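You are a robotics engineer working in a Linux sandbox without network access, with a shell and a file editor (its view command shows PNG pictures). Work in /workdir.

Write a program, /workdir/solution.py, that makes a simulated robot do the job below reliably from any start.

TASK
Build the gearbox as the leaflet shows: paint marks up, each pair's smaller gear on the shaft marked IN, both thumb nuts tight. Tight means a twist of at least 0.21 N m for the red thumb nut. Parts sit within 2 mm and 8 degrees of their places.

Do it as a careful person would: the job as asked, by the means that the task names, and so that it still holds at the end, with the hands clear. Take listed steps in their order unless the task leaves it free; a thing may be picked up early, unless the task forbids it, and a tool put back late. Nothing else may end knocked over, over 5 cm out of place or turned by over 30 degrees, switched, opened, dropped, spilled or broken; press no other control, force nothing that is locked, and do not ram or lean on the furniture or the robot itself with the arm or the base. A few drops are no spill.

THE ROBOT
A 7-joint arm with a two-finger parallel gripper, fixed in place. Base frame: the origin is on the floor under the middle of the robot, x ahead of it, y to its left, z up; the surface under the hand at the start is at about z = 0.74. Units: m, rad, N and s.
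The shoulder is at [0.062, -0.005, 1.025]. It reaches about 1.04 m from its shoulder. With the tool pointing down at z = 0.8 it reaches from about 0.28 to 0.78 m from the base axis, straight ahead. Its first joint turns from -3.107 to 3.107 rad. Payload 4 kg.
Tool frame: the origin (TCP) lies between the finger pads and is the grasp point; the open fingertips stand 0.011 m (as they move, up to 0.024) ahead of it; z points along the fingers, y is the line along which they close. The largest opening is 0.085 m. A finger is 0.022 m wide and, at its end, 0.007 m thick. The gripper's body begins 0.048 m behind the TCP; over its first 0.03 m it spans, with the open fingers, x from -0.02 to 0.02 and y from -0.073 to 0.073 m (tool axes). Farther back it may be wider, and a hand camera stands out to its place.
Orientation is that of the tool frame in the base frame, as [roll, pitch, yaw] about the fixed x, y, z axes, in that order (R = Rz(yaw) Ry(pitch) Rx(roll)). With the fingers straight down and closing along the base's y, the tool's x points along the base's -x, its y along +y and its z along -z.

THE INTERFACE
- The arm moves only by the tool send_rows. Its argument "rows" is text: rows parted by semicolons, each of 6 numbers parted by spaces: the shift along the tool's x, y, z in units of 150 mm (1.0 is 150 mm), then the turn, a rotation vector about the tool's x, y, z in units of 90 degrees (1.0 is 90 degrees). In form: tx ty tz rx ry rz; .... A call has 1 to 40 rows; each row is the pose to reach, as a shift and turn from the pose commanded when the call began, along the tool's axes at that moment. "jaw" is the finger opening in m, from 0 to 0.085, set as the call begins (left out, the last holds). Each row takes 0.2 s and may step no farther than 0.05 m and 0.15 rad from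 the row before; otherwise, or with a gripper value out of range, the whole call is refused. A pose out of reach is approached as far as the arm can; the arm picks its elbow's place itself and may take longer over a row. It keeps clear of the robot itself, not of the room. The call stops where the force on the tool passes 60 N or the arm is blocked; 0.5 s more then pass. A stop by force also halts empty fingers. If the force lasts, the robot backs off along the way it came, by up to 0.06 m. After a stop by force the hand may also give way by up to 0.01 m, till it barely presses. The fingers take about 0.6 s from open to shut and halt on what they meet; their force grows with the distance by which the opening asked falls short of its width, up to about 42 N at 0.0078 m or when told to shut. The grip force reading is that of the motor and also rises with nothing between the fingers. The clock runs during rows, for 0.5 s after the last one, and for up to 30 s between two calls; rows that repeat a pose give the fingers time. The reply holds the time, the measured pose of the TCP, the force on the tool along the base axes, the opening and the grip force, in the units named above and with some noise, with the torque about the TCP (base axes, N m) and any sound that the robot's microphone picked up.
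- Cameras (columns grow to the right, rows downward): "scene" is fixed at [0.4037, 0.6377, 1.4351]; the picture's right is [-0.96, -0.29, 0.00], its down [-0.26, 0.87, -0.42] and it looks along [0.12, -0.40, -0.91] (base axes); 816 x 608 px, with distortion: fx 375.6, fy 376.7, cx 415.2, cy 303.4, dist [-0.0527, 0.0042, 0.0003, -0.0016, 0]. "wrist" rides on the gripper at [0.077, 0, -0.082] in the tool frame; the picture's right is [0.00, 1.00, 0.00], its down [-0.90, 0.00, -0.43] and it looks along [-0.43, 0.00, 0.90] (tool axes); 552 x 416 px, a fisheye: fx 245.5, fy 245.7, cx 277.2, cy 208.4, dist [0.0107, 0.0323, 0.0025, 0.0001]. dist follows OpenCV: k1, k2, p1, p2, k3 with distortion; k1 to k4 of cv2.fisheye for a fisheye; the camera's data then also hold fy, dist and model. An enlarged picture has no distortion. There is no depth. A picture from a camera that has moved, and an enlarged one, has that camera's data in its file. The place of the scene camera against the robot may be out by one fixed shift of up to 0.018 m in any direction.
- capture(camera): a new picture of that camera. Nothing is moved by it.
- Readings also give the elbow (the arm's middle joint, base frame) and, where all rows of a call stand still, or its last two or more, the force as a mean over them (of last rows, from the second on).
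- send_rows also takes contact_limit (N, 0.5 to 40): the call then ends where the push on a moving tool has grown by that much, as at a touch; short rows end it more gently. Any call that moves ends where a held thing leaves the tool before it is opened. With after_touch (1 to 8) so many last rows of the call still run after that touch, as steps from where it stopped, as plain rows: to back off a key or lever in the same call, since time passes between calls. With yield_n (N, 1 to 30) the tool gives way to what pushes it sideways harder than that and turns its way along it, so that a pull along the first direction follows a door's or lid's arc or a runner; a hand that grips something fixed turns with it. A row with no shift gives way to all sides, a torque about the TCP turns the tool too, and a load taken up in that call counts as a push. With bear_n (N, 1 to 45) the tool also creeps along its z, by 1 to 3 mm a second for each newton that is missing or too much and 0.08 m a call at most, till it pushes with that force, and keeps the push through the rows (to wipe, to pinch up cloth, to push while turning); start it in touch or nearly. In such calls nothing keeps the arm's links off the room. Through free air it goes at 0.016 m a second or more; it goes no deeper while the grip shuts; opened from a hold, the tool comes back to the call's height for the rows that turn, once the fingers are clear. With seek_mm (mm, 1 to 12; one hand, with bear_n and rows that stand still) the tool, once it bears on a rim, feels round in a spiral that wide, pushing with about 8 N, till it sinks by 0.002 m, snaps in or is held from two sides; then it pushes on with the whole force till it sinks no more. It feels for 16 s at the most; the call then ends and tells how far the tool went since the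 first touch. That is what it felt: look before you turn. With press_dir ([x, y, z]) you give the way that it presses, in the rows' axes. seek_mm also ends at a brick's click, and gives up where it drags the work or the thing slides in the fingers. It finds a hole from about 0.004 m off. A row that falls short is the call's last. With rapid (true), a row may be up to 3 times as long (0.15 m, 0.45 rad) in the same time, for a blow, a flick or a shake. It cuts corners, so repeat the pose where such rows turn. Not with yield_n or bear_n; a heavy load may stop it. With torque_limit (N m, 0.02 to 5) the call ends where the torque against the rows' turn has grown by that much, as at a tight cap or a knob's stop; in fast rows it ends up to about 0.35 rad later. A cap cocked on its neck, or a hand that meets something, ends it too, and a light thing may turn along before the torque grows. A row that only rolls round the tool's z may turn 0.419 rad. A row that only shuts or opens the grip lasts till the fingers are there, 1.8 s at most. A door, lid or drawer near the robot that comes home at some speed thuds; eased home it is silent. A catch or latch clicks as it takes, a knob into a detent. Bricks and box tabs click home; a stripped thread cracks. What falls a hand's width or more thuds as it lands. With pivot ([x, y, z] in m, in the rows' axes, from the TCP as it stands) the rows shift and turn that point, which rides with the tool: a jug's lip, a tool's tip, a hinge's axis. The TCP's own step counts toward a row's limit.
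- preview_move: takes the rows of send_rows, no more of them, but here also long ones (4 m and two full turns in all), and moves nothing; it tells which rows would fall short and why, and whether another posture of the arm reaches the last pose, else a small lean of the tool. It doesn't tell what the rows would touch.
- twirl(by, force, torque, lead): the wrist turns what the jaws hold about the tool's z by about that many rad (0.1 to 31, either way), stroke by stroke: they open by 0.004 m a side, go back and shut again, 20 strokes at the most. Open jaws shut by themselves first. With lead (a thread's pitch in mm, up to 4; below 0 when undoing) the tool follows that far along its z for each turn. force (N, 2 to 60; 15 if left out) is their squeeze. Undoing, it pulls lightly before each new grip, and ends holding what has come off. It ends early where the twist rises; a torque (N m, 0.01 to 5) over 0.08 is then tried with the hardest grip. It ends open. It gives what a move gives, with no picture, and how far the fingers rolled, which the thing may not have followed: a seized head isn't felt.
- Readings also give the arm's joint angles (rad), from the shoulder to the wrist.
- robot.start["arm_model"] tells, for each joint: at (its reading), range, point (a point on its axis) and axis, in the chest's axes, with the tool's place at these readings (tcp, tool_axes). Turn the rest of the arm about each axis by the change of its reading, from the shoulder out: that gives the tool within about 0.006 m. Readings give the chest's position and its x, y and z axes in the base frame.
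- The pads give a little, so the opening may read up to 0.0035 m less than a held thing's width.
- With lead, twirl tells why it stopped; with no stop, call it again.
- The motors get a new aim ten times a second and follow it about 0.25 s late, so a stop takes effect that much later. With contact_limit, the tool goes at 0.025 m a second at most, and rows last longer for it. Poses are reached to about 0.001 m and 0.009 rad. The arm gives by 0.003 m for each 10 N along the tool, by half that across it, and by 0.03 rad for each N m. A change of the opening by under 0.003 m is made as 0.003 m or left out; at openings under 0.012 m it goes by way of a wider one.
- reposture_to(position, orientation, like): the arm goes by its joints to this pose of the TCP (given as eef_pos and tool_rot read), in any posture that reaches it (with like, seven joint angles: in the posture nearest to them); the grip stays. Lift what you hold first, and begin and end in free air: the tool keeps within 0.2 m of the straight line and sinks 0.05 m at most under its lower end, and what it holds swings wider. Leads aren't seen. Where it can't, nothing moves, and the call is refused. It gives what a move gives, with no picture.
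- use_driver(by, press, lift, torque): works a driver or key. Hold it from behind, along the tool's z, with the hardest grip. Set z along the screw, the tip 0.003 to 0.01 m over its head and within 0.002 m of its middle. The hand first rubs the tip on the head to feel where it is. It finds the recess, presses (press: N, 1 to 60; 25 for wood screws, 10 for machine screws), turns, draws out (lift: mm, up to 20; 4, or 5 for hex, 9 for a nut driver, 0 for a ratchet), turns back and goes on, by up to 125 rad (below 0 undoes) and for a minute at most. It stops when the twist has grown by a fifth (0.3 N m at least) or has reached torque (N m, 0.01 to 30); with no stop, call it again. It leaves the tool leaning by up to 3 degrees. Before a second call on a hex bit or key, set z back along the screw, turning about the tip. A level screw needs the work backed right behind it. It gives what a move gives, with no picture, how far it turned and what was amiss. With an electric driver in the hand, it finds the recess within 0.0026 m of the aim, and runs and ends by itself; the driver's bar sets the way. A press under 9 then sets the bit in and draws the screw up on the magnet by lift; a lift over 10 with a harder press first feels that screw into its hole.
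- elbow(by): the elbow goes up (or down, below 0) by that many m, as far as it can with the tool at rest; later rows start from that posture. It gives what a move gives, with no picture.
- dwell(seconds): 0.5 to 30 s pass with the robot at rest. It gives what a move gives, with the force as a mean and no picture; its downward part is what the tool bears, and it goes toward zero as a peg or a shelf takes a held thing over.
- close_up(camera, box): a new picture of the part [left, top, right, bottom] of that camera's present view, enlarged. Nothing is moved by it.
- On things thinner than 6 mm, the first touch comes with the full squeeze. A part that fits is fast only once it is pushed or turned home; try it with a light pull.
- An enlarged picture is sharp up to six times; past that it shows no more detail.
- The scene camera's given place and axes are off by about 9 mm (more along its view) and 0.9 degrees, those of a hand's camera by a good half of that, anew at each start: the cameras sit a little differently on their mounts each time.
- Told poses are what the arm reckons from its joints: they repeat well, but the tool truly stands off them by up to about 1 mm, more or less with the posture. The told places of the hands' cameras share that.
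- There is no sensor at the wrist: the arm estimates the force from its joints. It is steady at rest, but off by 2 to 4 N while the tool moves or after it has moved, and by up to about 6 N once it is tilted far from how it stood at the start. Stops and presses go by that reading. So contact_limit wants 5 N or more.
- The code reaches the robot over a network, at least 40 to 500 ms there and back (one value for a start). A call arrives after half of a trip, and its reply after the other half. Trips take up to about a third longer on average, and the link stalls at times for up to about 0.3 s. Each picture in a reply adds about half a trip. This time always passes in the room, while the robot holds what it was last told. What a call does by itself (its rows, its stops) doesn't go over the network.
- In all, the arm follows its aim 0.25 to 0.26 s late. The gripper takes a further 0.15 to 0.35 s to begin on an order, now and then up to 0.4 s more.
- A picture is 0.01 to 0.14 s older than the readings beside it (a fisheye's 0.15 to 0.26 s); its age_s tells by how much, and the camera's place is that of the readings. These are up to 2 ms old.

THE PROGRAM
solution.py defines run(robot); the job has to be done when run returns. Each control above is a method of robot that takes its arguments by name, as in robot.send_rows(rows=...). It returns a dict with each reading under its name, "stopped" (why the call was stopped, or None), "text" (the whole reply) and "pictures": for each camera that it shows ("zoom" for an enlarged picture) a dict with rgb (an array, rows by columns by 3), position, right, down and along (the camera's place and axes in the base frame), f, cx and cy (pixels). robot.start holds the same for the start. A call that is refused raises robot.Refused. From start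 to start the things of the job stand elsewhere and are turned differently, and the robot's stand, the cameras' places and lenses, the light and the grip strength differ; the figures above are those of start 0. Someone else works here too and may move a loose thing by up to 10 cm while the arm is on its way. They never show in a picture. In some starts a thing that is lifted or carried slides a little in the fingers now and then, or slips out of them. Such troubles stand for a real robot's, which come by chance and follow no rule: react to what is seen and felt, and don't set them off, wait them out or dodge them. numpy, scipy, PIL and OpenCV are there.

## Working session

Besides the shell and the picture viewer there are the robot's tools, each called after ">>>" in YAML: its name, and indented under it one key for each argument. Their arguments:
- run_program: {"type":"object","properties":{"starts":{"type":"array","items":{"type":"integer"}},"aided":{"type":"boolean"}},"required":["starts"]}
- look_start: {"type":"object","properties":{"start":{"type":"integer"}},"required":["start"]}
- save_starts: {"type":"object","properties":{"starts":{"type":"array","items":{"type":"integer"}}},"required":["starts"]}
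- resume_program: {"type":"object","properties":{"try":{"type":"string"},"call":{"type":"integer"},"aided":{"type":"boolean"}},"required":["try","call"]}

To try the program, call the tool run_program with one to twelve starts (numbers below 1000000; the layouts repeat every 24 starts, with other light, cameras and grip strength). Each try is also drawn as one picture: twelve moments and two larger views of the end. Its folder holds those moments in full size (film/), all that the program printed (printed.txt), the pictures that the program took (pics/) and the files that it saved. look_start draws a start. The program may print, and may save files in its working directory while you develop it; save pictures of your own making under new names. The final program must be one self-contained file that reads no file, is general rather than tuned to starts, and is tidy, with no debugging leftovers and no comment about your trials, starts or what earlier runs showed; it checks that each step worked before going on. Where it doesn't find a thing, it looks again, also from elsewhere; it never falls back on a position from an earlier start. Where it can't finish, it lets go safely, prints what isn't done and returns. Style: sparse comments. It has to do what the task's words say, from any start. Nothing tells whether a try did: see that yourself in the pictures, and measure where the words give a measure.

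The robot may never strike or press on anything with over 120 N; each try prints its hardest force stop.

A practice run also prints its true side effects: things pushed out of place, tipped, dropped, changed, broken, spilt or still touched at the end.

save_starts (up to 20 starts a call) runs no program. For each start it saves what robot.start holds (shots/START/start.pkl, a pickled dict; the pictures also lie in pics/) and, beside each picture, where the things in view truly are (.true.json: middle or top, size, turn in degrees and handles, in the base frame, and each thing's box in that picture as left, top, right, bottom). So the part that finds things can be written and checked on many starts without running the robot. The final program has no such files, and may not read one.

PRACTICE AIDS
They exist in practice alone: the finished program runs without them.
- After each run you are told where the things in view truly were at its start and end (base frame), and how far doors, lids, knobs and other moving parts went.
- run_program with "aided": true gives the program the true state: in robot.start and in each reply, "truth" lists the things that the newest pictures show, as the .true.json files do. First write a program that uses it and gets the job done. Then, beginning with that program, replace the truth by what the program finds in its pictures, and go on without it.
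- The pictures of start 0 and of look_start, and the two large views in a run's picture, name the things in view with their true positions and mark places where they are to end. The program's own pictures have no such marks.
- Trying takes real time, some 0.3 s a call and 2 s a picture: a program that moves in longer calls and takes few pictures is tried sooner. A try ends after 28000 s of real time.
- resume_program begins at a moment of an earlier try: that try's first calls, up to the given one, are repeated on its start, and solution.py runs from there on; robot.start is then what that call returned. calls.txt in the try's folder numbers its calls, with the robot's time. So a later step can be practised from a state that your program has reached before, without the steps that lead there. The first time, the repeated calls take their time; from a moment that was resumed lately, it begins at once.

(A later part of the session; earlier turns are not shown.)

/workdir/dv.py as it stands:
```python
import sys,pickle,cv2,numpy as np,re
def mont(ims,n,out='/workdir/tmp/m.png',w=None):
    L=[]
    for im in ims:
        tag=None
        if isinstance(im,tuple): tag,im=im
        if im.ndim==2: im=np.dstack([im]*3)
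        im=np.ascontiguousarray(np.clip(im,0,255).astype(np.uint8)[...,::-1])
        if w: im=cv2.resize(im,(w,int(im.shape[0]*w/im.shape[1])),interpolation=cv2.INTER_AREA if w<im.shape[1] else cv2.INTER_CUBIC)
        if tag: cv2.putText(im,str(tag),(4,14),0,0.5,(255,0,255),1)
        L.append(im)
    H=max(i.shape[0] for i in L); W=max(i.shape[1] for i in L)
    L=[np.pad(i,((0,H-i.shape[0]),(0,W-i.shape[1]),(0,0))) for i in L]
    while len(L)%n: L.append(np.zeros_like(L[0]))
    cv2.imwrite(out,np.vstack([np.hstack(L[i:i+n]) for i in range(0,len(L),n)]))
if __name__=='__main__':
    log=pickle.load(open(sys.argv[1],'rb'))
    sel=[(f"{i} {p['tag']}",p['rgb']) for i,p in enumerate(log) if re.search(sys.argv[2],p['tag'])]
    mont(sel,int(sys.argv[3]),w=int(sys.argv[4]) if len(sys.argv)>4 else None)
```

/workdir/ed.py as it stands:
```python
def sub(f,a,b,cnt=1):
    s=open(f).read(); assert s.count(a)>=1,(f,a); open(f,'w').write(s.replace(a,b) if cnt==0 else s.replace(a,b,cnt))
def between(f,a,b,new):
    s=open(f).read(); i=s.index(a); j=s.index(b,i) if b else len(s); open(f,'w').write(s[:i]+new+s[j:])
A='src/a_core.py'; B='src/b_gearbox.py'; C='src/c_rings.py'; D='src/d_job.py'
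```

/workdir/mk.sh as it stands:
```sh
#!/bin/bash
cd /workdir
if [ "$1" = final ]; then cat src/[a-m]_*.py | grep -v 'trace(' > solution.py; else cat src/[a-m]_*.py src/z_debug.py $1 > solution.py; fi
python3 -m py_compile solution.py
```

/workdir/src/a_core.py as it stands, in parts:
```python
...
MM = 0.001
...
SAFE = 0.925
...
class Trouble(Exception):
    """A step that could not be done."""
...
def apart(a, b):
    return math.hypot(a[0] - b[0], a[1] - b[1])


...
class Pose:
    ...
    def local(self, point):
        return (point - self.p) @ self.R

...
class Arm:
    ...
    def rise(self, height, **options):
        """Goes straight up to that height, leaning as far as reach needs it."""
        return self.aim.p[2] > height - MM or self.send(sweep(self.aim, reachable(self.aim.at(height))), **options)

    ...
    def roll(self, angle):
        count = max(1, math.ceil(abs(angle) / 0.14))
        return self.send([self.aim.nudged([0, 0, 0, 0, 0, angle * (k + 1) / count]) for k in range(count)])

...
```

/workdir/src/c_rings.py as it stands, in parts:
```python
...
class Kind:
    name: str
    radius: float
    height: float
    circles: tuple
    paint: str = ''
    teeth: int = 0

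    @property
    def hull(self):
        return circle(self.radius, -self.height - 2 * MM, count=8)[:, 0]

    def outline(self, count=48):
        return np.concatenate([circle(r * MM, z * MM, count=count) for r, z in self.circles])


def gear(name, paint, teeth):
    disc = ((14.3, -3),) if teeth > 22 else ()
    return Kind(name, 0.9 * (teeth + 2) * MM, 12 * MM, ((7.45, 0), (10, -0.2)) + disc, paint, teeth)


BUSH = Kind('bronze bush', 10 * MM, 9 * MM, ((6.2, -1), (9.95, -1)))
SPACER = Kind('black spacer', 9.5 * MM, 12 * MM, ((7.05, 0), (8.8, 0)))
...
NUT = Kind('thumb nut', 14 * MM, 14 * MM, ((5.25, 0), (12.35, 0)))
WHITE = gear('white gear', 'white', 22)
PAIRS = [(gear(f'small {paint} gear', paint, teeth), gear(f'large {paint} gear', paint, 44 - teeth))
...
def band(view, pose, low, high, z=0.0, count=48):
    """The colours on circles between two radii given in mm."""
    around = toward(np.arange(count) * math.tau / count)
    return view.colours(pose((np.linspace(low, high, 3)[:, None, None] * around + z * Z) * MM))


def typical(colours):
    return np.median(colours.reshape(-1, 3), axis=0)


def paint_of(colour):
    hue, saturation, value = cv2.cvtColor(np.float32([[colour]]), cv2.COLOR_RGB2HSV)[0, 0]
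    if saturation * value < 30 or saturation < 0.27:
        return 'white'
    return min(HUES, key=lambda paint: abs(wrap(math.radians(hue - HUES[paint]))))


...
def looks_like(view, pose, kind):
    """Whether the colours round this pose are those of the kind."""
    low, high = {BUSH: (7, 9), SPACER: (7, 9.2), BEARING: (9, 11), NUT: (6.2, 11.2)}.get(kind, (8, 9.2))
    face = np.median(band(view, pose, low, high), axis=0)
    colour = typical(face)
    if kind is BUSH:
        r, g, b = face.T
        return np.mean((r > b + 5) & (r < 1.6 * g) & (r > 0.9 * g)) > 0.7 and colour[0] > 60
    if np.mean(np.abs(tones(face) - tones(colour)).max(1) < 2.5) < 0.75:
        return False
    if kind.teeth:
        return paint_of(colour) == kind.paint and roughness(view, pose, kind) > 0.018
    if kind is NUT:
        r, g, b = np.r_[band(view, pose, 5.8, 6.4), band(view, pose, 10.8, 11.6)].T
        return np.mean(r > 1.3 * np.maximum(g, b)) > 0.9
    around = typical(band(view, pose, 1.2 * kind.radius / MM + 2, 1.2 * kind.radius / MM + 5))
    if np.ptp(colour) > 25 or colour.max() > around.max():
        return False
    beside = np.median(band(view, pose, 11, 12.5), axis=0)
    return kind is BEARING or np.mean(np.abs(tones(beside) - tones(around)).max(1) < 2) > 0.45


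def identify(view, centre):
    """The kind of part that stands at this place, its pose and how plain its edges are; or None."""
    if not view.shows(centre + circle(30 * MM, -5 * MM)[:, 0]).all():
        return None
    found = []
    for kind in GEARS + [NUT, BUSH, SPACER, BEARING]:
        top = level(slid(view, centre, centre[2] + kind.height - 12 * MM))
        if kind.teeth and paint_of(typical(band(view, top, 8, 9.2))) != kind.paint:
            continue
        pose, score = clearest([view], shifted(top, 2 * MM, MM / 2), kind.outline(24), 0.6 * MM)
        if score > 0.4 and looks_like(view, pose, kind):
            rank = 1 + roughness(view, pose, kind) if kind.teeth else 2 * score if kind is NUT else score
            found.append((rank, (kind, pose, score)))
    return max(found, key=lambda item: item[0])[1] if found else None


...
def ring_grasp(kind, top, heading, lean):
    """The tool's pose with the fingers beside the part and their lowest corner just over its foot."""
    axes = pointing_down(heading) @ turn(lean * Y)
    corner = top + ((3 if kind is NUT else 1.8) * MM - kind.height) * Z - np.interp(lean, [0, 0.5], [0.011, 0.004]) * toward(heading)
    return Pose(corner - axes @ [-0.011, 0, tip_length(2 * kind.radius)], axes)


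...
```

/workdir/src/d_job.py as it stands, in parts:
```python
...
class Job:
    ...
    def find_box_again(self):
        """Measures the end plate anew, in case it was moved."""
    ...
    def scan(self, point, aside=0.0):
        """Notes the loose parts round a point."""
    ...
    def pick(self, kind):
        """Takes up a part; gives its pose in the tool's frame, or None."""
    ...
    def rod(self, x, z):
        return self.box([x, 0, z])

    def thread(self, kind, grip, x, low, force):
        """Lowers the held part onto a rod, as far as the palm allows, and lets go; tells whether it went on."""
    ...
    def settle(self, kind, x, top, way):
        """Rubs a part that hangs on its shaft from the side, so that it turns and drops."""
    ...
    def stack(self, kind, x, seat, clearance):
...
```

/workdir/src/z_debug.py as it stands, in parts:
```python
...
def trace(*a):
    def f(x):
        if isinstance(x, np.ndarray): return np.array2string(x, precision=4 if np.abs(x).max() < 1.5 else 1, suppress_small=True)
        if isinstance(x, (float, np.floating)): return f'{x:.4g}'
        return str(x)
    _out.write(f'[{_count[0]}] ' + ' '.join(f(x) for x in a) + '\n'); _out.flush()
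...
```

```bash
cd /workdir; sed -n 330,610p src/d_job.py; cat src/z_debug.py src/t_fall.py dev.py pc.py
```

```text
            deepest = top + 0.012 - grip.inverse()(PALM)[:, 2].min()
            above, below = (level(self.rod(x + miss, z), yaw) @ grip.inverse() for z in (top + kind.height + 4 * MM, max(low, deepest)))
            if attempt:
                arm.line(above)
            elif not self.carry(above, grip(kind.hull), width):
                return False
            arm.line(below, 3 * MM, contact_limit=force)
            part = self.box.local((arm.pose @ grip).p)
            trace(' lowered', (part - [x, 0, top]) / MM, (arm.pose.p - below.p) / MM, arm.reply['stopped'] and 'stop', arm.force)
            if not arm.holds(width):
                return False
            if top - part[2] + kind.height > (4.5 if kind is NUT else 11) * MM:
                self.let_go(width)
                return True
            arm.line(above.moved(4 * MM * Z))
            if attempt == 1:
                self.find_box_again()
                arm.over(level(self.rod(x, top + kind.height + 8 * MM), yaw) @ grip.inverse())
            if not arm.holds(width):
                return False
            view = arm.zoom((arm.pose @ grip).p, kind.radius + 8 * MM)
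            held, share = fit_held(view, kind, view.tool @ grip)
            trace(' HELD', ((view.tool.inverse() @ held).p - grip.p) / MM, turn_of(grip.R.T @ view.tool.R.T @ held.R), share)
            grip = view.tool.inverse() @ held if share > 0.4 else grip
        self.put_back()
        return False

    def excess(self, kind, x, seat):
        """How far the part on this rod stands over its seat, or None if it is not seen there."""
        for side in (0.7, -0.7, 1.3):
            heading = self.box.yaw + side
            place = self.rod(x, SHAFT_TOP + 0.05) + 0.025 * toward(heading)
            self.arm.over(Pose(place, pointing_down(heading)), place[2])
            view = self.arm.zoom(self.rod(x, seat + 4 * MM), kind.radius + 0.012)
            poses = [level(self.rod(x, seat + rise), heading) for rise in np.arange(-4, 16, 0.5) * MM]
            outline = kind.outline()
            outline = outline[outline[:, 1, 0] > -0.6]
            pose, score = clearest([view], [p for pose in poses for p in shifted(pose, 0.4 * MM, 0.4 * MM)], outline, 0.4 * MM)
            trace(' seat', kind.name, (self.box.local(pose.p) - [x, 0, seat]) / MM, score)
            if score > 0.5:
                return self.box.local(pose.p)[2] - seat
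        return None

    def put_on(self, kind, x, seat, clearance, force=14):
        """Fetches a part and leaves it on the rod at x, where its top belongs at the height of the seat."""
        for _ in range(10):
            grip = self.pick(kind)
            if grip:
                if self.thread(kind, grip, x, seat + clearance, force):
                    return
                place = self.arm.pose.p
                trace('LOST', kind.name, place, self.arm.opening)
                self.arm.rise(SAFE, jaw=2 * kind.radius + 10 * MM)
                if apart(place, self.rod(x, 0)) < 0.05 and self.excess(kind, x, seat) is not None:
                    return
                self.scan(place)
            trace('AGAIN', kind.name)
        raise Trouble(f'the {kind.name} could not be put on')

    def settle(self, kind, x, top, way):
        """Rubs a part that hangs on its shaft from the side, so that it turns and drops."""
        arm = self.arm
        axes = pointing_down(self.box.yaw + math.pi / 2) @ turn(0.5 * Y)
        tool = fingertips_on(self.box([x, -max(0.75 * kind.radius, 9 * MM), top - (3 * MM if kind.teeth else 0)]), axes, -0.011)
        trace('SETTLE', kind.name)
        arm.over(tool.nudged([0, 0, -0.03, 0, 0, 0]), jaw=0.0)
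        arm.line(tool.moved(-2 * MM * Z), 2 * MM, contact_limit=6)
        arm.line(arm.aim.moved(self.box.R @ [5 * MM * way, 0, -MM]), MM)
        arm.line(tool.nudged([0, 0, -0.06, 0, 0, 0]))

    def stack(self, kind, x, seat, clearance):
        self.put_on(kind, x, seat, clearance)
        for way in (1, -1, 1, None):
            excess = self.excess(kind, x, seat)
            if excess is None or excess < 4.2 * MM:
                return
            if way:
                self.settle(kind, x, seat + excess, way)
        raise Trouble(f'the {kind.name} does not go down its shaft')

    def press_bearing(self, x):
        arm = self.arm
        self.put_on(BEARING, x, BEARING_TOP, PLATE_TOP + BEARING.height + MM - BEARING_TOP)
        for force in (20, 30, 40):
            press = Pose(self.rod(x, BEARING_TOP + tip_length(0.018)), pointing_down(self.box.yaw))
            arm.over(press.moved(0.014 * Z), press.p[2] + 0.025, jaw=0.018)
            arm.line(press.moved(-0.012 * Z), 1.5 * MM, contact_limit=force)
            felt = arm.pose.p[2] - press.p[2]
            trace(' pressed', felt / MM, arm.force, arm.opening, arm.reply['stopped'] and 'stop')
            arm.line(press.moved(0.02 * Z))
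            if felt < MM and self.excess(BEARING, x, BEARING_TOP) is not None:
                return
        raise Trouble('a ball bearing is not home')

    def tighten_nut(self, x):
        """Runs the nut down; it is tight when it sits low and the twist rises twice in a row."""
        arm, seat = self.arm, PLATE_TOP + NUT.height
        self.put_on(NUT, x, seat, 0, force=6)
        stops = 0
        for _ in range(10):
            excess = self.excess(NUT, x, seat)
            if excess is None and not stops:
                raise Trouble('a thumb nut is not on its stud')
            if stops >= 2 and (excess or 0) < stops * MM:
                return
            tool = ring_grasp(NUT, self.rod(x, seat + max(excess or 0, 0)), self.box.yaw, 0)
            arm.over(tool.moved(0.015 * Z), tool.p[2] + 0.03, jaw=2 * NUT.radius + 10 * MM)
            arm.line(tool, 3 * MM, contact_limit=8)
            wrist = arm.reply['joint angles'][6]
            arm.special('twirl', by=22, lead=1.0, torque=0.3, force=20)
            stops = stops + 1 if 'twist' in (arm.reply['stopped'] or '') else 0
            trace(' twirl', stops, arm.reply['fingers rolled'], (arm.pose.p - tool.p) / MM, arm.reply['joint angles'][6] - wrist)
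            arm.roll(arm.reply['joint angles'][6] - wrist)
        raise Trouble('a thumb nut is not tight')

    # ------------------------------------------------------------ the bearing plate

    def locate_plate(self):
        for _ in range(4):
            self.search(lambda: self.plate[0] is not None)
            if self.plate[0] is None:
                break
            place, self.plate = self.plate[0].p, (None, 0.0)
            views = [self.arm.look_down(place, 0.32, 0.115, aside) for aside in (-0.07, 0.07)]
            plate, score = find_plate(views[1], place, 0.05)
            if score > 0.45:
                poses = [level(slid(views[1], plate.p, z), plate.yaw) for z in TABLE + np.arange(10, 40) * MM]
                plate, _ = clearest(views, poses, PLATE_HOLES[:80], MM)
                plate, found = fit(views, plate, PLATE_OUTLINE, (4 * MM, 3 * MM, 2 * MM, MM), (0.02, 0.02, 0.02, 0.3, 0.3, 0.3))
                trace('plate', plate.p, turn_of(level(plate.p, plate.yaw).R.T @ plate.R), math.degrees(plate.yaw), score, share_of(found, plate))
                if share_of(found, plate) > 0.5:
                    self.plate = (plate, score)
                    return plate, views[1]
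            self.scan(place)
        raise Trouble('the bearing plate was not found')

    def plate_grasps(self, view, plate):
        ground = plane_grid(plate.moved(-6 * MM * Z), 0.08, 0.05, MM / 2)
        edges, (x, y, _) = edge_map(view, ground), np.moveaxis(plate.local(ground), -1, 0)
        options = []
        for end in (plate, plate.nudged([0, 0, 0, 0, 0, math.pi])):
            swing = abs(wrap(end.yaw - azimuth(end.p)))
            for along in np.arange(-50, 51, 10) * MM if swing < MAX_SWING else []:
                middle = plate.local(end(along * X))[0]
                clutter = edges[(np.abs(x - middle) < 0.014) & (np.abs(np.abs(y) - 0.033) < 7 * MM)].mean()
                clutter += sum(apart(end(along * X), place) < 0.015 for place in self.failed_grasps)
                for lean, roll in product(np.arange(0, 0.8, 0.05), np.arange(-0.45, 0.46, 0.05)):
                    tool = plate_grasp(end, along, lean, roll)
                    if stretch(tool.p + 0.035 * Z, tool.R) < ARM_SPAN:
                        cost = 3 * clutter + 30 * abs(along) + lean + 5 * abs(roll) + 0.1 * swing + self.crowding(tool)
                        options.append((cost, end, (along, lean, roll)))
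        return sorted(options, key=lambda option: option[0])

    def pick_plate(self):
        arm = self.arm
        plate, view = self.locate_plate()
        options = self.plate_grasps(view, plate)
        if not options:
            raise Trouble('the bearing plate is out of reach')
        cost, plate, (along, lean, roll) = options[0]
        trace('plate grasp', cost, along, lean, roll)
        tool = plate_grasp(plate, along, lean, roll)
        arm.over(tool.moved(0.035 * Z), jaw=0.056)
        view = arm.zoom(plate([[-0.035, 0, 0], [0.09, 0, 0]]), 0.02)
        plate, found = fit([view], plate, PLATE_OUTLINE, (2 * MM, MM), (0.01, 0.01, 0.0003, 0.001, 0.001, 0.05))
        trace(' refit', plate.p, share_of(found, plate))
        if share_of(found, plate) < 0.35 or not self.take(plate_grasp(plate, along, lean, roll), 2 * PLATE_HALF[1]):
            self.failed_grasps.append(plate(along * X))
            return None
        self.plate = (None, 0.0)
        grip = arm.pose.inverse() @ plate
        return Pose(grip.p * [1, 0, 1], turn(-lean * Y) @ pointing_down(0))

    def plate_in_hand(self, grip):
        view = self.arm.zoom((self.arm.pose @ grip)([[-0.035, 0, 0], [0.1, 0, 0]]), 0.025)
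        guess = view.tool @ grip
        poses = [guess.nudged([x, 0, z, 0, pitch, 0]) for x in np.arange(-12, 12.1, 0.8) * MM for z in np.arange(-6, 5, 2) * MM
                 for pitch in np.arange(-0.24, 0.25, 0.02)]
        plate, score = clearest([view], poses, PLATE_OUTLINE[::2], 0.8 * MM)
        plate, found = fit([view], plate, PLATE_OUTLINE, (2 * MM, MM, 0.7 * MM), (0.01, 0.01, 0.002, 0.005, 0.05, 0.05))
        new = view.tool.inverse() @ plate
        trace(' held', (new.p - grip.p) / MM, turn_of(grip.R.T @ new.R), score, share_of(found, plate))
        return new if share_of(found, plate) > 0.35 else grip

    def fit_plate(self, grip):
        """Lowers the held plate over the rods onto the pillars and lets go; tells whether it is there."""
        arm, width, yaw = self.arm, 2 * PLATE_HALF[1], self.facing(grip)
        for attempt, miss in enumerate(np.array([0, 0, 0, 1.5, -1.5]) * MM):
            if attempt == 2:
                self.find_box_again()
            grip = self.plate_in_hand(grip) if attempt else grip
            home = level(self.rod(miss, PLATE_TOP), yaw)
            above = home.moved((SHAFT_TOP - PILLAR_TOP + 4 * MM) * Z) @ grip.inverse()
            if attempt:
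                arm.over(above, above.p[2] + 5 * MM)
            elif not self.carry(above, grip(PLATE_HULL), width):
                return False
            arm.line(home.moved(-2 * MM * Z) @ grip.inverse(), 3 * MM, contact_limit=12)
            trace(' lowered', home.local((arm.pose @ grip).p) / MM, turn_of(home.R.T @ (arm.pose @ grip).R), arm.reply['stopped'] and 'stop', arm.force)
            if not arm.holds(width):
                return False
            if home.local((arm.pose @ grip).p)[2] < 6 * MM:
                self.let_go(width)
                return True
            arm.line(above.moved(5 * MM * Z), 0.01)
        self.put_back()
        return False

    def plate_excess(self):
        """How far each end of the plate stands over its pillar, or None if it is not seen on the rods."""
        home = level(self.rod(0, PLATE_TOP), self.box.yaw)
        self.arm.over(Pose(self.box([0.0, -0.045, SHAFT_TOP + 0.13]), pointing_down(self.box.yaw + 1.4)))
        view = self.arm.zoom(home([[-0.1, 0, 0], [0.1, 0, 0]]), 0.02)
        poses = [home.nudged([0, 0, z, 0, pitch, 0]) for z in np.arange(0, 24) * MM for pitch in np.arange(-0.16, 0.17, 0.01)]
        plate, _ = clearest([view], poses, PLATE_OUTLINE[::2], MM)
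        plate, found = fit([view], plate, PLATE_OUTLINE, (2 * MM, MM), (0.002, 0.002, 0.01, 0.05, 0.05, 0.01))
        trace(' plate seat', home.local(plate.p) / MM, turn_of(home.R.T @ plate.R), share_of(found, plate))
        return home.local(plate([[-PILLAR_X, 0, 0], [PILLAR_X, 0, 0]]))[:, 2] if share_of(found, plate) > 0.5 else None

    def mount_plate(self):
        arm = self.arm
        for _ in range(8):
            grip = self.pick_plate()
            if grip:
                if self.fit_plate(grip):
                    break
                place = arm.pose.p
                trace('LOST plate', place, arm.opening)
                arm.rise(SAFE, jaw=0.056)
                if apart(place, self.box.p) < 0.07 and self.plate_excess() is not None:
                    break
                self.scan(place)
            trace('AGAIN plate')
        else:
            raise Trouble('the bearing plate could not be put on')
        for _ in range(4):
            excess = self.plate_excess()
            if excess is None or excess.max() < 3 * MM:
                return
            press = fingertips_on(self.rod((-0.055, 0.055)[excess.argmax()], PLATE_TOP), pointing_down(self.box.yaw))
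            arm.over(press.moved((excess.max() + 0.01) * Z), jaw=0.0)
            arm.line(press.moved(-3 * MM * Z), 2 * MM, contact_limit=12)
        raise Trouble('the bearing plate does not sit on its pillars')

    def survey(self):
        for x, y in NEAR_CELLS:
            self.scan(self.box([x, y, 0]))
        for s in self.sightings: trace('seen', s.kind.name, s.place, s.score, s.confirmed)
        trace('plate', self.plate[0] and self.plate[0].p, self.plate[1])

    def run(self):
        self.arm.unfold()
        if not (self.calibrate() or self.calibrate()):
            raise Trouble('the end plate could not be measured')
        self.survey()
        seat = FLOOR
        for first, second in [(BUSH, BUSH)] + PAIRS + [(SPACER, SPACER)]:
            seat += first.height
            self.stack(first, -SHAFT_X, seat, 2 * MM)
            self.stack(second, SHAFT_X, seat, (10 if second.teeth else 2) * MM)
        self.mount_plate()
        for x in (-SHAFT_X, SHAFT_X):
            self.press_bearing(x)
        for x in (-PILLAR_X, PILLAR_X):
            self.tighten_nut(x)
        trace('DONE')


def run(robot):
    job = Job(robot)
    try:
        job.run()
    except (Trouble, robot.Refused) as trouble:
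        print('Not done:', trouble)
        trace('TROUBLE', trouble)
        job.put_back()
    job.arm.rise(1.05)


_out = open('out.txt', 'w')
_count = [0]
def trace(*a):
    def f(x):
        if isinstance(x, np.ndarray): return np.array2string(x, precision=4 if np.abs(x).max() < 1.5 else 1, suppress_small=True)
        if isinstance(x, (float, np.floating)): return f'{x:.4g}'
        return str(x)
    _out.write(f'[{_count[0]}] ' + ' '.join(f(x) for x in a) + '\n'); _out.flush()
class _Proxy:
    def __init__(self, robot):
        self._r = robot
        self.start = robot.start
        if 'wrist' not in robot.start.get('pictures', {}) or 'eef_pos' not in robot.start:
            self.start = dict(robot.dwell(seconds=0.5)); self.start['pictures'] = robot.capture(camera='wrist')['pictures']; _count[0] += 2
    def __getattr__(self, n):
        v = getattr(self._r, n)
        if n in ('start', 'Refused'): return v
        def call(**k):
            r = v(**k); _count[0] += 1
            if r.get('stopped') and not k.get('contact_limit'): trace('STOP', n, r['stopped'])
            q = r.get('joint angles')
            if q and (r['elbow'][2] < 1.0 or abs(q[2]) > 0.8 or abs(q[6]) > 2.95): trace('POSTURE', q, r['elbow'][2])
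            t = r.get('text', '')
            for line in t.split('\n'):
                if 'sound' in line.lower() or 'heard' in line.lower(): trace('SOUND', line)
            return r
        return call
_run = run
def run(robot):
    _run(_Proxy(robot))

import pickle
def _run(robot):
    job = Job(robot); arm = job.arm
    arm.unfold(); job.calibrate(); job.survey()
    G = {k.name: k for k in GEARS}
    data = []
    def truth(p):
        r = robot.capture(camera='wrist')
        return [(t['name'], t['centre'], t['tilt']) for t in r.get('truth', []) if apart(t['centre'], p) < 0.07]
    for kind, angle in [(G['large yellow gear'], 2.8), (G['small green gear'], 2.8), (WHITE, 2.8), (G['small red gear'], 1.83), (G['small blue gear'], 1.83), (BUSH, 1.83), (SPACER, 1.83), (NUT, 1.83), (BEARING, 1.83)]:
        for _ in range(2):
            part, above = job.locate(kind)
            pose, share = fit_loose([above, arm.look_down(part.place, 0.25, 0.04, 0.1)], kind, part.place)
            ok = job.turn_over(above, kind, pose.p, angle)
            trace('TURN', kind.name, pose.p, share, ok)
            if ok: break
        job.sightings.remove(part)
        arm.look_down(pose.p, 0.3, 0.1)
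        trace('truth', truth(pose.p))
    for kind, place in [(G['large green gear'], None), (G['small yellow gear'], job.box([0.0, -0.035, 0.0115])), (G['large blue gear'], job.box([0.04, -0.055, 0.0115])), (BUSH, job.box([-0.05, -0.02, 0.0115])),(SPACER, job.box([0.05, 0.035, 0.0115]))]:
        if place is None: continue
        grip = job.pick(kind) or job.pick(kind)
        if not grip: continue
        arm.over(level(place + 0.08 * Z, job.box.yaw) @ grip.inverse(), SAFE)
        job.let_go(2 * kind.radius); arm.rise(SAFE)
        arm.look_down(place, 0.3, 0.1)
        trace('truth', truth(place))
import glob,pickle,sys,json,os
for f in sorted(glob.glob('/workdir/src/[a-m]_*.py')): exec(compile(open(f).read(),f,'exec'))
from dv import mont
np.set_printoptions(precision=4,suppress=True,linewidth=160)
def dots(view,P,im=None,col=(255,0,0),r=0):
    im=view.image.astype(np.uint8).copy() if im is None else im
    for u,v in view.pixels(np.atleast_2d(P)):
        if 0<=u<im.shape[1]-1 and 0<=v<im.shape[0]-1: cv2.circle(im,(int(round(u)),int(round(v))),r,col,-1)
    return im
def loadpic(f):
    f=f[:-4] if f.endswith('.png') else f
    p=json.load(open(f+'.json')); p['rgb']=cv2.imread(f+'.png')[...,::-1].copy(); return p
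def loadlog(d):
    log=pickle.load(open(f'/workdir/runs/{d}/log.pkl','rb'))
    c=[p for p in log if p['tag']=='cal_result'][0]
    return log,c['mount'],Pose(c['p'],c['R'])
def truth_of(s):
    s=s%24
    T=json.load(open(f'/workdir/shots/{s}/pics/000_scene.true.json'))['things']
    for t in json.load(open(f'/workdir/shots/{s}/pics/000_wrist.true.json'))['things']:
        if not any(apart(t['centre'],u['centre'])<.005 for u in T): T.append(t)
    return T
def trace(*a): print(*a)
import re
from pc import pics as _pics
def nums(s): return np.array([float(x) for x in re.findall(r'-?\d+\.?\d*(?:e-?\d+)?',s)])
class Run:
    def __init__(s,d):
        s.d=d; s.P=_pics(d); s.lines=open(f'/workdir/runs/{d}/out.txt').read().split('\n')
        m=[l for l in s.lines if '] mount' in l][-1]; v=nums(m.split('mount')[1]); s.mount=v[:6]; s.box=level(v[6:9],math.radians(v[9]))
    def view(s,c): return View(loadpic(s.P[max(k for k in s.P if k<=c)]),s.mount)
    def grasps(s):
        K={k.name:k for k in GEARS+[BUSH,SPACER,BEARING,NUT]}
        for l in s.lines:
            m=re.match(r'\[(\d+)\] grasp ([a-z ]+) \[(.*?)\]',l)
            if m: yield int(m[1]),K[m[2]],nums(m[3])
# pc.py run ncols width call call ... : pictures by call number
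import sys,cv2,glob
from dv import mont
def pics(d):
    fs=sorted(glob.glob(f'/workdir/runs/{d}/pics/*.png'),key=lambda f:int(f.split('/')[-1].split('_')[0]))
    calls=[int(l.split()[0]) for l in open(f'/workdir/runs/{d}/calls.txt') if l.split()[-1] in('close_up','capture')]
    return dict(zip(calls[::-1],fs[::-1]))
if __name__=='__main__':
    ims=[]
    for a in sys.argv[3:]:
        if 'start' in a: P=pics(a); continue
        if '-' in a: lo,hi=map(int,a.split('-')); cs=[c for c in sorted(P) if lo<=c<=hi]
        else: cs=[max(c for c in P if c<=int(a))]
        ims+=[(c,cv2.imread(P[c])[...,::-1]) for c in cs]
    mont(ims,int(sys.argv[1]),w=int(sys.argv[2]))
```

```bash
cd /workdir; cat d6.py; cat dv.py; ls runs
```

```text
from dev import *
K={k.name:k for k in GEARS+[BUSH,SPACER,BEARING,NUT]}
order=[(BUSH,BUSH)]+PAIRS+[(SPACER,SPACER)]
seats={};z=FLOOR
for i,(a,b) in enumerate(order):
    z+=a.height; seats[a]=seats[b]=(z,i)
seats[BEARING]=(BEARING_TOP,7); seats[NUT]=(PLATE_TOP+NUT.height,8)
def test(view,box,kind,x,seat):
    heading=math.atan2(*(view.eye.p-box([x,0,0]))[1::-1])
    poses=[level(box([x,0,seat+rise]),heading) for rise in np.arange(-4,16,.5)*MM]
    o=kind.outline(); o=o[o[:,1,0]>-.6]
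    pose,score=clearest([view],[p for q in poses for p in shifted(q,.4*MM,.4*MM)],o,.4*MM)
    lo,hi={BUSH:(7,9),SPACER:(7,9.2),BEARING:(9,11),NUT:(6.2,11.2)}.get(kind,(8,9.2))
    c=band(view,pose,lo,hi); c=typical(np.roll(c,12,1)[:,:24])
    return round((box.local(pose.p)[2]-seat)/MM,1),round(float(score),2),c.astype(int).tolist(),paint_of(c)
import collections
R=collections.defaultdict(list)
for d in ('018_start25','018_start28','018_start30','017_start5','017_start2'):
    r=Run(d)
    for l in r.lines:
        m=re.match(r'\[(\d+)\]  seat ([a-z ]+) \[(.*)',l)
        if not m: continue
        k=K[m[2]]; v=r.view(int(m[1]))
        xs=(-PILLAR_X,PILLAR_X) if k is NUT else (-SHAFT_X,SHAFT_X)
        x=min(xs,key=lambda x:np.linalg.norm(v.pixels(r.box([x,0,seats[k][0]+.004]))-np.array(v.image.shape[1::-1])/2))
        R[k.name,'+'].append(test(v,r.box,k,x,seats[k][0]))
        if seats[k][1]<6:
            n=order[seats[k][1]+1][int(x>0)]
            R[n.name,'-'].append(test(v,r.box,n,x,seats[n][0]))
for k in sorted(R):
    V=R[k]; print(k,len(V),'score',min(v[1] for v in V),max(v[1] for v in V),[(v[2],v[3][0]) for v in V[::max(1,len(V)//4)]][:5] if 'gear' not in k[0] or 'white' in k[0] else [v[3] for v in V])
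import sys,pickle,cv2,numpy as np,re
def mont(ims,n,out='/workdir/tmp/m.png',w=None):
    L=[]
    for im in ims:
        tag=None
        if isinstance(im,tuple): tag,im=im
        if im.ndim==2: im=np.dstack([im]*3)
        im=np.ascontiguousarray(np.clip(im,0,255).astype(np.uint8)[...,::-1])
        if w: im=cv2.resize(im,(w,int(im.shape[0]*w/im.shape[1])),interpolation=cv2.INTER_AREA if w<im.shape[1] else cv2.INTER_CUBIC)
        if tag: cv2.putText(im,str(tag),(4,14),0,0.5,(255,0,255),1)
        L.append(im)
    H=max(i.shape[0] for i in L); W=max(i.shape[1] for i in L)
    L=[np.pad(i,((0,H-i.shape[0]),(0,W-i.shape[1]),(0,0))) for i in L]
    while len(L)%n: L.append(np.zeros_like(L[0]))
    cv2.imwrite(out,np.vstack([np.hstack(L[i:i+n]) for i in range(0,len(L),n)]))
if __name__=='__main__':
    log=pickle.load(open(sys.argv[1],'rb'))
    sel=[(f"{i} {p['tag']}",p['rgb']) for i,p in enumerate(log) if re.search(sys.argv[2],p['tag'])]
    mont(sel,int(sys.argv[3]),w=int(sys.argv[4]) if len(sys.argv)>4 else None)
003_start1
004_start1
005_start1
006_start1
006_start7
007_start1
007_start17
008_start17
009_start0
009_start12
009_start2
010_start0
010_start3
011_start0
012_start0
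013_start0
014_start0
015_start0
016_start0
017_start1
017_start12
017_start2
017_start5
018_start25
018_start26
018_start28
018_start30
019_start28
019_start30
020_start0
020_start5
021_start0
021_start5
```

```bash
cd /workdir; python3 d6.py 2>&1 | cut -c1-230
```

```text
('ball bearing', '+') 6 score 0.88 0.93 [([21, 20, 20], 'w'), ([23, 22, 22], 'w'), ([19, 20, 22], 'w'), ([25, 27, 28], 'w'), ([20, 20, 19], 'w')]
('black spacer', '+') 8 score 0.3 0.68 [([125, 125, 121], 'w'), ([116, 115, 111], 'w'), ([24, 25, 28], 'w'), ([20, 21, 21], 'w')]
('black spacer', '-') 11 score 0.06 0.41 [([130, 127, 118], 'w'), ([134, 137, 139], 'w'), ([152, 145, 132], 'w'), ([61, 61, 82], 'w'), ([136, 132, 123], 'w')]
('bronze bush', '+') 11 score 0.73 0.83 [([127, 96, 37], 'y'), ([147, 112, 46], 'y'), ([150, 119, 53], 'y'), ([132, 95, 36], 'y'), ([142, 108, 44], 'y')]
('large blue gear', '+') 5 score 0.86 0.88 ['blue', 'blue', 'blue', 'blue', 'blue']
('large blue gear', '-') 5 score 0.35 0.37 ['green', 'green', 'green', 'green', 'green']
('large green gear', '+') 5 score 0.79 0.88 ['green', 'green', 'green', 'green', 'green']
('large green gear', '-') 5 score 0.38 0.44 ['yellow', 'yellow', 'yellow', 'yellow', 'yellow']
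('large red gear', '+') 5 score 0.84 0.87 ['red', 'red', 'red', 'red', 'red']
('large red gear', '-') 5 score 0.26 0.32 ['yellow', 'yellow', 'yellow', 'yellow', 'yellow']
('large yellow gear', '+') 5 score 0.85 0.88 ['yellow', 'yellow', 'yellow', 'yellow', 'yellow']
('large yellow gear', '-') 5 score 0.34 0.39 ['red', 'red', 'red', 'red', 'red']
('small blue gear', '+') 5 score 0.76 0.88 ['blue', 'blue', 'blue', 'blue', 'blue']
('small blue gear', '-') 5 score 0.4 0.46 ['green', 'green', 'green', 'green', 'green']
('small green gear', '+') 5 score 0.73 0.83 ['green', 'green', 'green', 'green', 'green']
('small green gear', '-') 5 score 0.42 0.48 ['yellow', 'yellow', 'yellow', 'yellow', 'yellow']
('small red gear', '+') 5 score 0.88 0.95 ['red', 'red', 'red', 'red', 'red']
('small red gear', '-') 6 score 0.3 0.36 ['yellow', 'yellow', 'yellow', 'yellow', 'yellow', 'yellow']
('small yellow gear', '+') 5 score 0.83 0.87 ['yellow', 'yellow', 'yellow', 'yellow', 'yellow']
('small yellow gear', '-') 5 score 0.44 0.5 ['red', 'red', 'red', 'red', 'red']
('thumb nut', '+') 34 score 0.55 0.68 [([59, 7, 5], 'r'), ([84, 12, 9], 'r'), ([95, 16, 13], 'r'), ([69, 9, 6], 'r'), ([83, 11, 8], 'r')]
('white gear', '+') 11 score 0.41 0.82 [([189, 184, 175], 'w'), ([202, 206, 208], 'w'), ([194, 186, 171], 'w'), ([28, 48, 73], 'b'), ([195, 193, 181], 'w')]
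('white gear', '-') 10 score 0.38 0.47 [([25, 53, 103], 'b'), ([33, 61, 117], 'b'), ([33, 53, 99], 'b'), ([26, 53, 95], 'b'), ([31, 62, 117], 'b')]
```

```bash
cd /workdir; cat > /tmp/e.py <<'EOF'
from ed import *
sub(C,"""    circles: tuple
    paint: str = ''
""","""    circles: tuple
    face: tuple
    paint: str = ''
""")
sub(C,"((7.45, 0), (10, -0.2)) + disc, paint, teeth)","((7.45, 0), (10, -0.2)) + disc, (8, 9.2), paint, teeth)")
between(C,"BUSH = Kind(","WHITE = gear","""BUSH = Kind('bronze bush', 10 * MM, 9 * MM, ((6.2, -1), (9.95, -1)), (7, 9), 'yellow')
SPACER = Kind('black spacer', 9.5 * MM, 12 * MM, ((7.05, 0), (8.8, 0)), (7, 9.2))
BEARING = Kind('ball bearing', 14 * MM, 12 * MM, ((8.15, 0), (11.75, 0)), (9, 11))
NUT = Kind('thumb nut', 14 * MM, 14 * MM, ((5.25, 0), (12.35, 0)), (6.2, 11.2), 'red')
""")
sub(C,"""    low, high = {BUSH: (7, 9), SPACER: (7, 9.2), BEARING: (9, 11), NUT: (6.2, 11.2)}.get(kind, (8, 9.2))
    face = np.median(band(view, pose, low, high), axis=0)
""","""    face = np.median(band(view, pose, *kind.face), axis=0)
""")
sub(C,"typical(band(view, top, 8, 9.2))","typical(band(view, top, *kind.face))")
between(D,"            trace(' seat', kind.name","    def settle(",'''            colour = typical(np.roll(band(view, pose, *kind.face), 12, 1)[:, :24])
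            trace(' seat', kind.name, (self.box.local(pose.p) - [x, 0, seat]) / MM, score, colour)
            if score > 0.48 and (paint_of(colour) == kind.paint if kind.paint else colour.max() < 58):
                return self.box.local(pose.p)[2] - seat
        return None

    def put_on(self, kind, x, seat, clearance, force=14):
        """Fetches a part and leaves it on the rod at x; gives how far its top stands over the seat."""
        for _ in range(12):
            grip = self.pick(kind)
            if not grip:
                trace('AGAIN', kind.name)
                continue
            threaded, excess = self.thread(kind, grip, x, seat + clearance, force), None
            place = self.arm.pose.p
            if not threaded:
                trace('LOST', kind.name, place, self.arm.opening)
                self.arm.rise(SAFE, jaw=2 * kind.radius + 10 * MM)
            if apart(place, self.rod(x, 0)) < 0.05:
                excess = self.excess(kind, x, seat)
            if threaded and excess is None:
                self.find_box_again()
                excess = self.excess(kind, x, seat)
            if excess is not None:
                return excess
            self.scan(place)
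        raise Trouble(f'the {kind.name} could not be put on')

''')
between(D,"    def stack(","    def press_bearing",'''    def stack(self, kind, x, seat, clearance):
        excess = self.put_on(kind, x, seat, clearance)
        for way in (1, -1, 1):
            if excess is not None and excess > 4.2 * MM:
                self.settle(kind, x, seat + excess, way)
                excess = self.excess(kind, x, seat)
        if excess is None or excess > 4.2 * MM:
            raise Trouble(f'the {kind.name} does not go down its shaft')

''')
between(D,"        self.put_on(NUT, x, seat, 0, force=6)","            tool = ring_grasp(NUT",'''        excess, stops = self.put_on(NUT, x, seat, 0, force=6), 0
        for _ in range(10):
''')
sub(D,"""            arm.roll(arm.reply['joint angles'][6] - wrist)
        raise""","""            arm.roll(arm.reply['joint angles'][6] - wrist)
            excess = self.excess(NUT, x, seat)
            if excess is None:
                raise Trouble('a thumb nut is not on its stud')
            if stops >= 2 and excess < stops * MM:
                return
        raise""")
sub(D,"seat + max(excess or 0, 0)","seat + max(excess, 0)")
sub('src/z_debug.py',"r['elbow'][2] < 1.0 or abs(q[2]) > 0.8 or abs(q[6]) > 2.95","r['elbow'][2] < 0.95 or abs(q[2]) > 1.3 or abs(q[6]) > 3.0")
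EOF
PYTHONPATH=. python3 /tmp/e.py && ./mk.sh && echo ok
```

```text
ok
```

>>> run_program:
  starts: [8,9,10,11]

```text
start 8: the program ran to its end; ended at 999 s after 338 calls; force stops 0; side effects: none; picture: runs/022_start8/film.png
truly, at the start (base frame, m): gearbox end plate middle [0.519, 0.325, 0.806], turned -51.0 degrees; bronze bush middle [0.562, 0.103, 0.748], turned -45.0 degrees; bronze bush middle [0.673, 0.139, 0.748], turned 61.0 degrees; small red marked gear middle [0.214, 0.331, 0.746], turned -158.0 degrees; large red marked gear middle [0.27, 0.624, 0.75], turned -45.0 degrees; small yellow marked gear middle [0.128, 0.609, 0.746], turned 24.0 degrees; large yellow marked gear middle [0.339, 0.439, 0.75], turned -45.0 degrees; small green marked gear middle [0.29, 0.375, 0.75], turned -45.0 degrees; large green marked gear middle [0.243, 0.424, 0.75], turned -35.0 degrees; small blue marked gear middle [0.162, 0.517, 0.75], turned -124.0 degrees; large blue marked gear middle [0.334, 0.56, 0.75], turned -45.0 degrees; white marked gear middle [0.066, 0.486, 0.746], turned -179.0 degrees; white marked gear middle [0.424, 0.502, 0.75], turned -30.0 degrees; black spacer middle [0.604, 0.06, 0.75], turned -45.0 degrees; black spacer middle [0.599, 0.121, 0.75], turned -88.0 degrees; bearing plate middle [0.773, 0.177, 0.76], turned 56.0 degrees
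truly, at the end (base frame, m): gearbox end plate middle [0.518, 0.325, 0.806], turned -51.0 degrees; large red marked gear middle [0.531, 0.31, 0.779], turned -14.0 degrees; large yellow marked gear middle [0.531, 0.31, 0.791], turned -30.0 degrees; large green marked gear middle [0.531, 0.31, 0.803], turned -37.0 degrees; large blue marked gear middle [0.531, 0.31, 0.815], turned -19.0 degrees; bearing plate middle [0.519, 0.325, 0.852], turned 129.0 degrees; small ball bearing middle [0.506, 0.34, 0.857], turned -56.0 degrees; small ball bearing middle [0.531, 0.31, 0.857], turned 120.0 degrees; red thumb nut middle [0.57, 0.262, 0.865], turned -81.0 degrees; red thumb nut middle [0.467, 0.389, 0.865], turned 136.0 degrees; blue gearbox tray middle [0.682, 0.096, 0.747], turned -45.0 degrees; gearbox leaflet middle [0.688, 0.53, 0.873], turned -42.0 degrees

start 9: the program ran to its end; ended at 1117 s after 362 calls; force stops 0; side effects: none; picture: runs/022_start9/film.png
truly, at the start (base frame, m): gearbox end plate middle [0.628, 0.244, 0.806], turned -47.0 degrees; bronze bush middle [0.668, -0.004, 0.748], turned -45.0 degrees; bronze bush middle [0.752, -0.012, 0.748], turned 69.0 degrees; small red marked gear middle [0.263, 0.288, 0.746], turned 35.0 degrees; large red marked gear middle [0.383, 0.501, 0.75], turned 112.0 degrees; small yellow marked gear middle [0.163, 0.431, 0.746], turned -146.0 degrees; large yellow marked gear middle [0.445, 0.332, 0.75], turned -45.0 degrees; small green marked gear middle [0.396, 0.269, 0.75], turned -45.0 degrees; large green marked gear middle [0.318, 0.46, 0.75], turned -45.0 degrees; small blue marked gear middle [0.21, 0.343, 0.746], turned -31.0 degrees; large blue marked gear middle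 [0.455, 0.591, 0.746], turned -134.0 degrees; white marked gear middle [0.316, 0.237, 0.746], turned 53.0 degrees; white marked gear middle [0.53, 0.379, 0.75], turned 88.0 degrees; black spacer middle [0.711, -0.046, 0.75], turned -45.0 degrees; black spacer middle [0.952, -0.129, 0.746], turned 161.0 degrees; bearing plate middle [0.841, 0.042, 0.758], turned -45.0 degrees
truly, at the end (base frame, m): gearbox end plate middle [0.627, 0.244, 0.806], turned -47.0 degrees; large red marked gear middle [0.641, 0.229, 0.779], turned 89.0 degrees; large yellow marked gear middle [0.641, 0.23, 0.791], turned -47.0 degrees; large green marked gear middle [0.641, 0.23, 0.803], turned -41.0 degrees; large blue marked gear middle [0.641, 0.23, 0.815], turned -112.0 degrees; bearing plate middle [0.627, 0.244, 0.852], turned -47.0 degrees; small ball bearing middle [0.614, 0.259, 0.857], turned -62.0 degrees; small ball bearing middle [0.641, 0.23, 0.857], turned -178.0 degrees; red thumb nut middle [0.572, 0.304, 0.865], turned -80.0 degrees; red thumb nut middle [0.683, 0.184, 0.865], turned -112.0 degrees; gearbox leaflet middle [0.736, 0.468, 0.873], turned -46.0 degrees; blue gearbox tray middle [0.789, -0.011, 0.747], turned -45.0 degrees

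start 10: the program ran to its end; ended at 135 s after 81 calls; force stops 0; side effects: none; picture: runs/022_start10/film.png
truly, at the start (base frame, m): gearbox end plate middle [0.476, 0.358, 0.806], turned -38.0 degrees; bronze bush middle [0.527, 0.138, 0.748], turned -45.0 degrees; bronze bush middle [0.573, 0.184, 0.748], turned -45.0 degrees; small red marked gear middle [0.099, 0.44, 0.746], turned 37.0 degrees; large red marked gear middle [0.33, 0.715, 0.746], turned 61.0 degrees; small yellow marked gear middle [0.017, 0.562, 0.746], turned 47.0 degrees; large yellow marked gear middle [0.304, 0.474, 0.75], turned -45.0 degrees; small green marked gear middle [0.254, 0.41, 0.75], turned -45.0 degrees; large green marked gear middle [0.119, 0.583, 0.75], turned 156.0 degrees; small blue marked gear middle [0.18, 0.463, 0.75], turned 82.0 degrees; large blue marked gear middle [0.267, 0.612, 0.75], turned -82.0 degrees; white marked gear middle [0.046, 0.5, 0.746], turned -80.0 degrees; white marked gear middle [0.362, 0.532, 0.75], turned -45.0 degrees; black spacer middle [0.569, 0.096, 0.75], turned -45.0 degrees; black spacer middle [0.695, 0.063, 0.75], turned -175.0 degrees; bearing plate middle [0.7, 0.184, 0.758], turned -45.0 degrees
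truly, at the end (base frame, m): gearbox end plate middle [0.476, 0.358, 0.806], turned -38.0 degrees; bronze bush middle [0.527, 0.138, 0.748], turned -45.0 degrees; bronze bush middle [0.573, 0.184, 0.748], turned -45.0 degrees; small red marked gear middle [0.099, 0.44, 0.746], turned 37.0 degrees; large red marked gear middle [0.33, 0.715, 0.746], turned 61.0 degrees; small yellow marked gear middle [0.017, 0.562, 0.746], turned 47.0 degrees; large yellow marked gear middle [0.304, 0.474, 0.75], turned -45.0 degrees; small green marked gear middle [0.254, 0.41, 0.75], turned -45.0 degrees; large green marked gear middle [0.119, 0.583, 0.75], turned 156.0 degrees; small blue marked gear middle [0.18, 0.463, 0.75], turned 82.0 degrees; large blue marked gear middle [0.267, 0.612, 0.75], turned -82.0 degrees; white marked gear middle [0.046, 0.5, 0.746], turned -80.0 degrees; white marked gear middle [0.362, 0.532, 0.75], turned -45.0 degrees; black spacer middle [0.569, 0.096, 0.75], turned -45.0 degrees; black spacer middle [0.695, 0.063, 0.75], turned -175.0 degrees; bearing plate middle [0.7, 0.184, 0.758], turned -45.0 degrees
Not done: no bronze bush was found

start 11: the program ran to its end; ended at 334 s after 166 calls; force stops 0; side effects: none; picture: runs/022_start11/film.png
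truly, at the start (base frame, m): gearbox end plate middle [0.551, 0.302, 0.806], turned -48.0 degrees; bronze bush middle [0.597, 0.067, 0.748], turned -45.0 degrees; bronze bush middle [0.672, 0.142, 0.748], turned 150.0 degrees; small red marked gear middle [0.2, 0.43, 0.75], turned -50.0 degrees; large red marked gear middle [0.432, 0.579, 0.746], turned -111.0 degrees; small yellow marked gear middle [0.244, 0.516, 0.75], turned -31.0 degrees; large yellow marked gear middle [0.373, 0.406, 0.75], turned -48.0 degrees; small green marked gear middle [0.32, 0.345, 0.75], turned -48.0 degrees; large green marked gear middle [0.113, 0.444, 0.746], turned 92.0 degrees; small blue marked gear middle [0.168, 0.512, 0.75], turned 106.0 degrees; large blue marked gear middle [0.373, 0.527, 0.75], turned -48.0 degrees; white marked gear middle [0.298, 0.463, 0.75], turned 45.0 degrees; white marked gear middle [0.434, 0.46, 0.75], turned -48.0 degrees; black spacer middle [0.64, 0.025, 0.75], turned -45.0 degrees; black spacer middle [0.779, 0.047, 0.75], turned 43.0 degrees; bearing plate middle [0.803, 0.183, 0.758], turned -127.0 degrees
truly, at the end (base frame, m): gearbox end plate middle [0.551, 0.302, 0.806], turned -48.0 degrees; bronze bush middle [0.537, 0.317, 0.768], turned 153.0 degrees; small red marked gear middle [0.537, 0.317, 0.779], turned -143.0 degrees; large red marked gear middle [0.564, 0.287, 0.779], turned 160.0 degrees; small yellow marked gear middle [0.537, 0.317, 0.791], turned -8.0 degrees; large yellow marked gear middle [0.636, 0.359, 0.746], turned -80.0 degrees; small green marked gear middle [0.32, 0.345, 0.75], turned -48.0 degrees; large green marked gear middle [0.113, 0.444, 0.746], turned 92.0 degrees; small blue marked gear middle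 [0.168, 0.512, 0.75], turned 106.0 degrees; large blue marked gear middle [0.373, 0.527, 0.75], turned -48.0 degrees; white marked gear middle [0.298, 0.463, 0.75], turned 45.0 degrees; white marked gear middle [0.434, 0.46, 0.75], turned -48.0 degrees; black spacer middle [0.64, 0.025, 0.75], turned -45.0 degrees; black spacer middle [0.779, 0.047, 0.75], turned 43.0 degrees; bearing plate middle [0.803, 0.183, 0.758], turned -127.0 degrees; small ball bearing middle [0.682, -0.017, 0.75], turned -45.0 degrees
Not done: no large yellow gear was found
```

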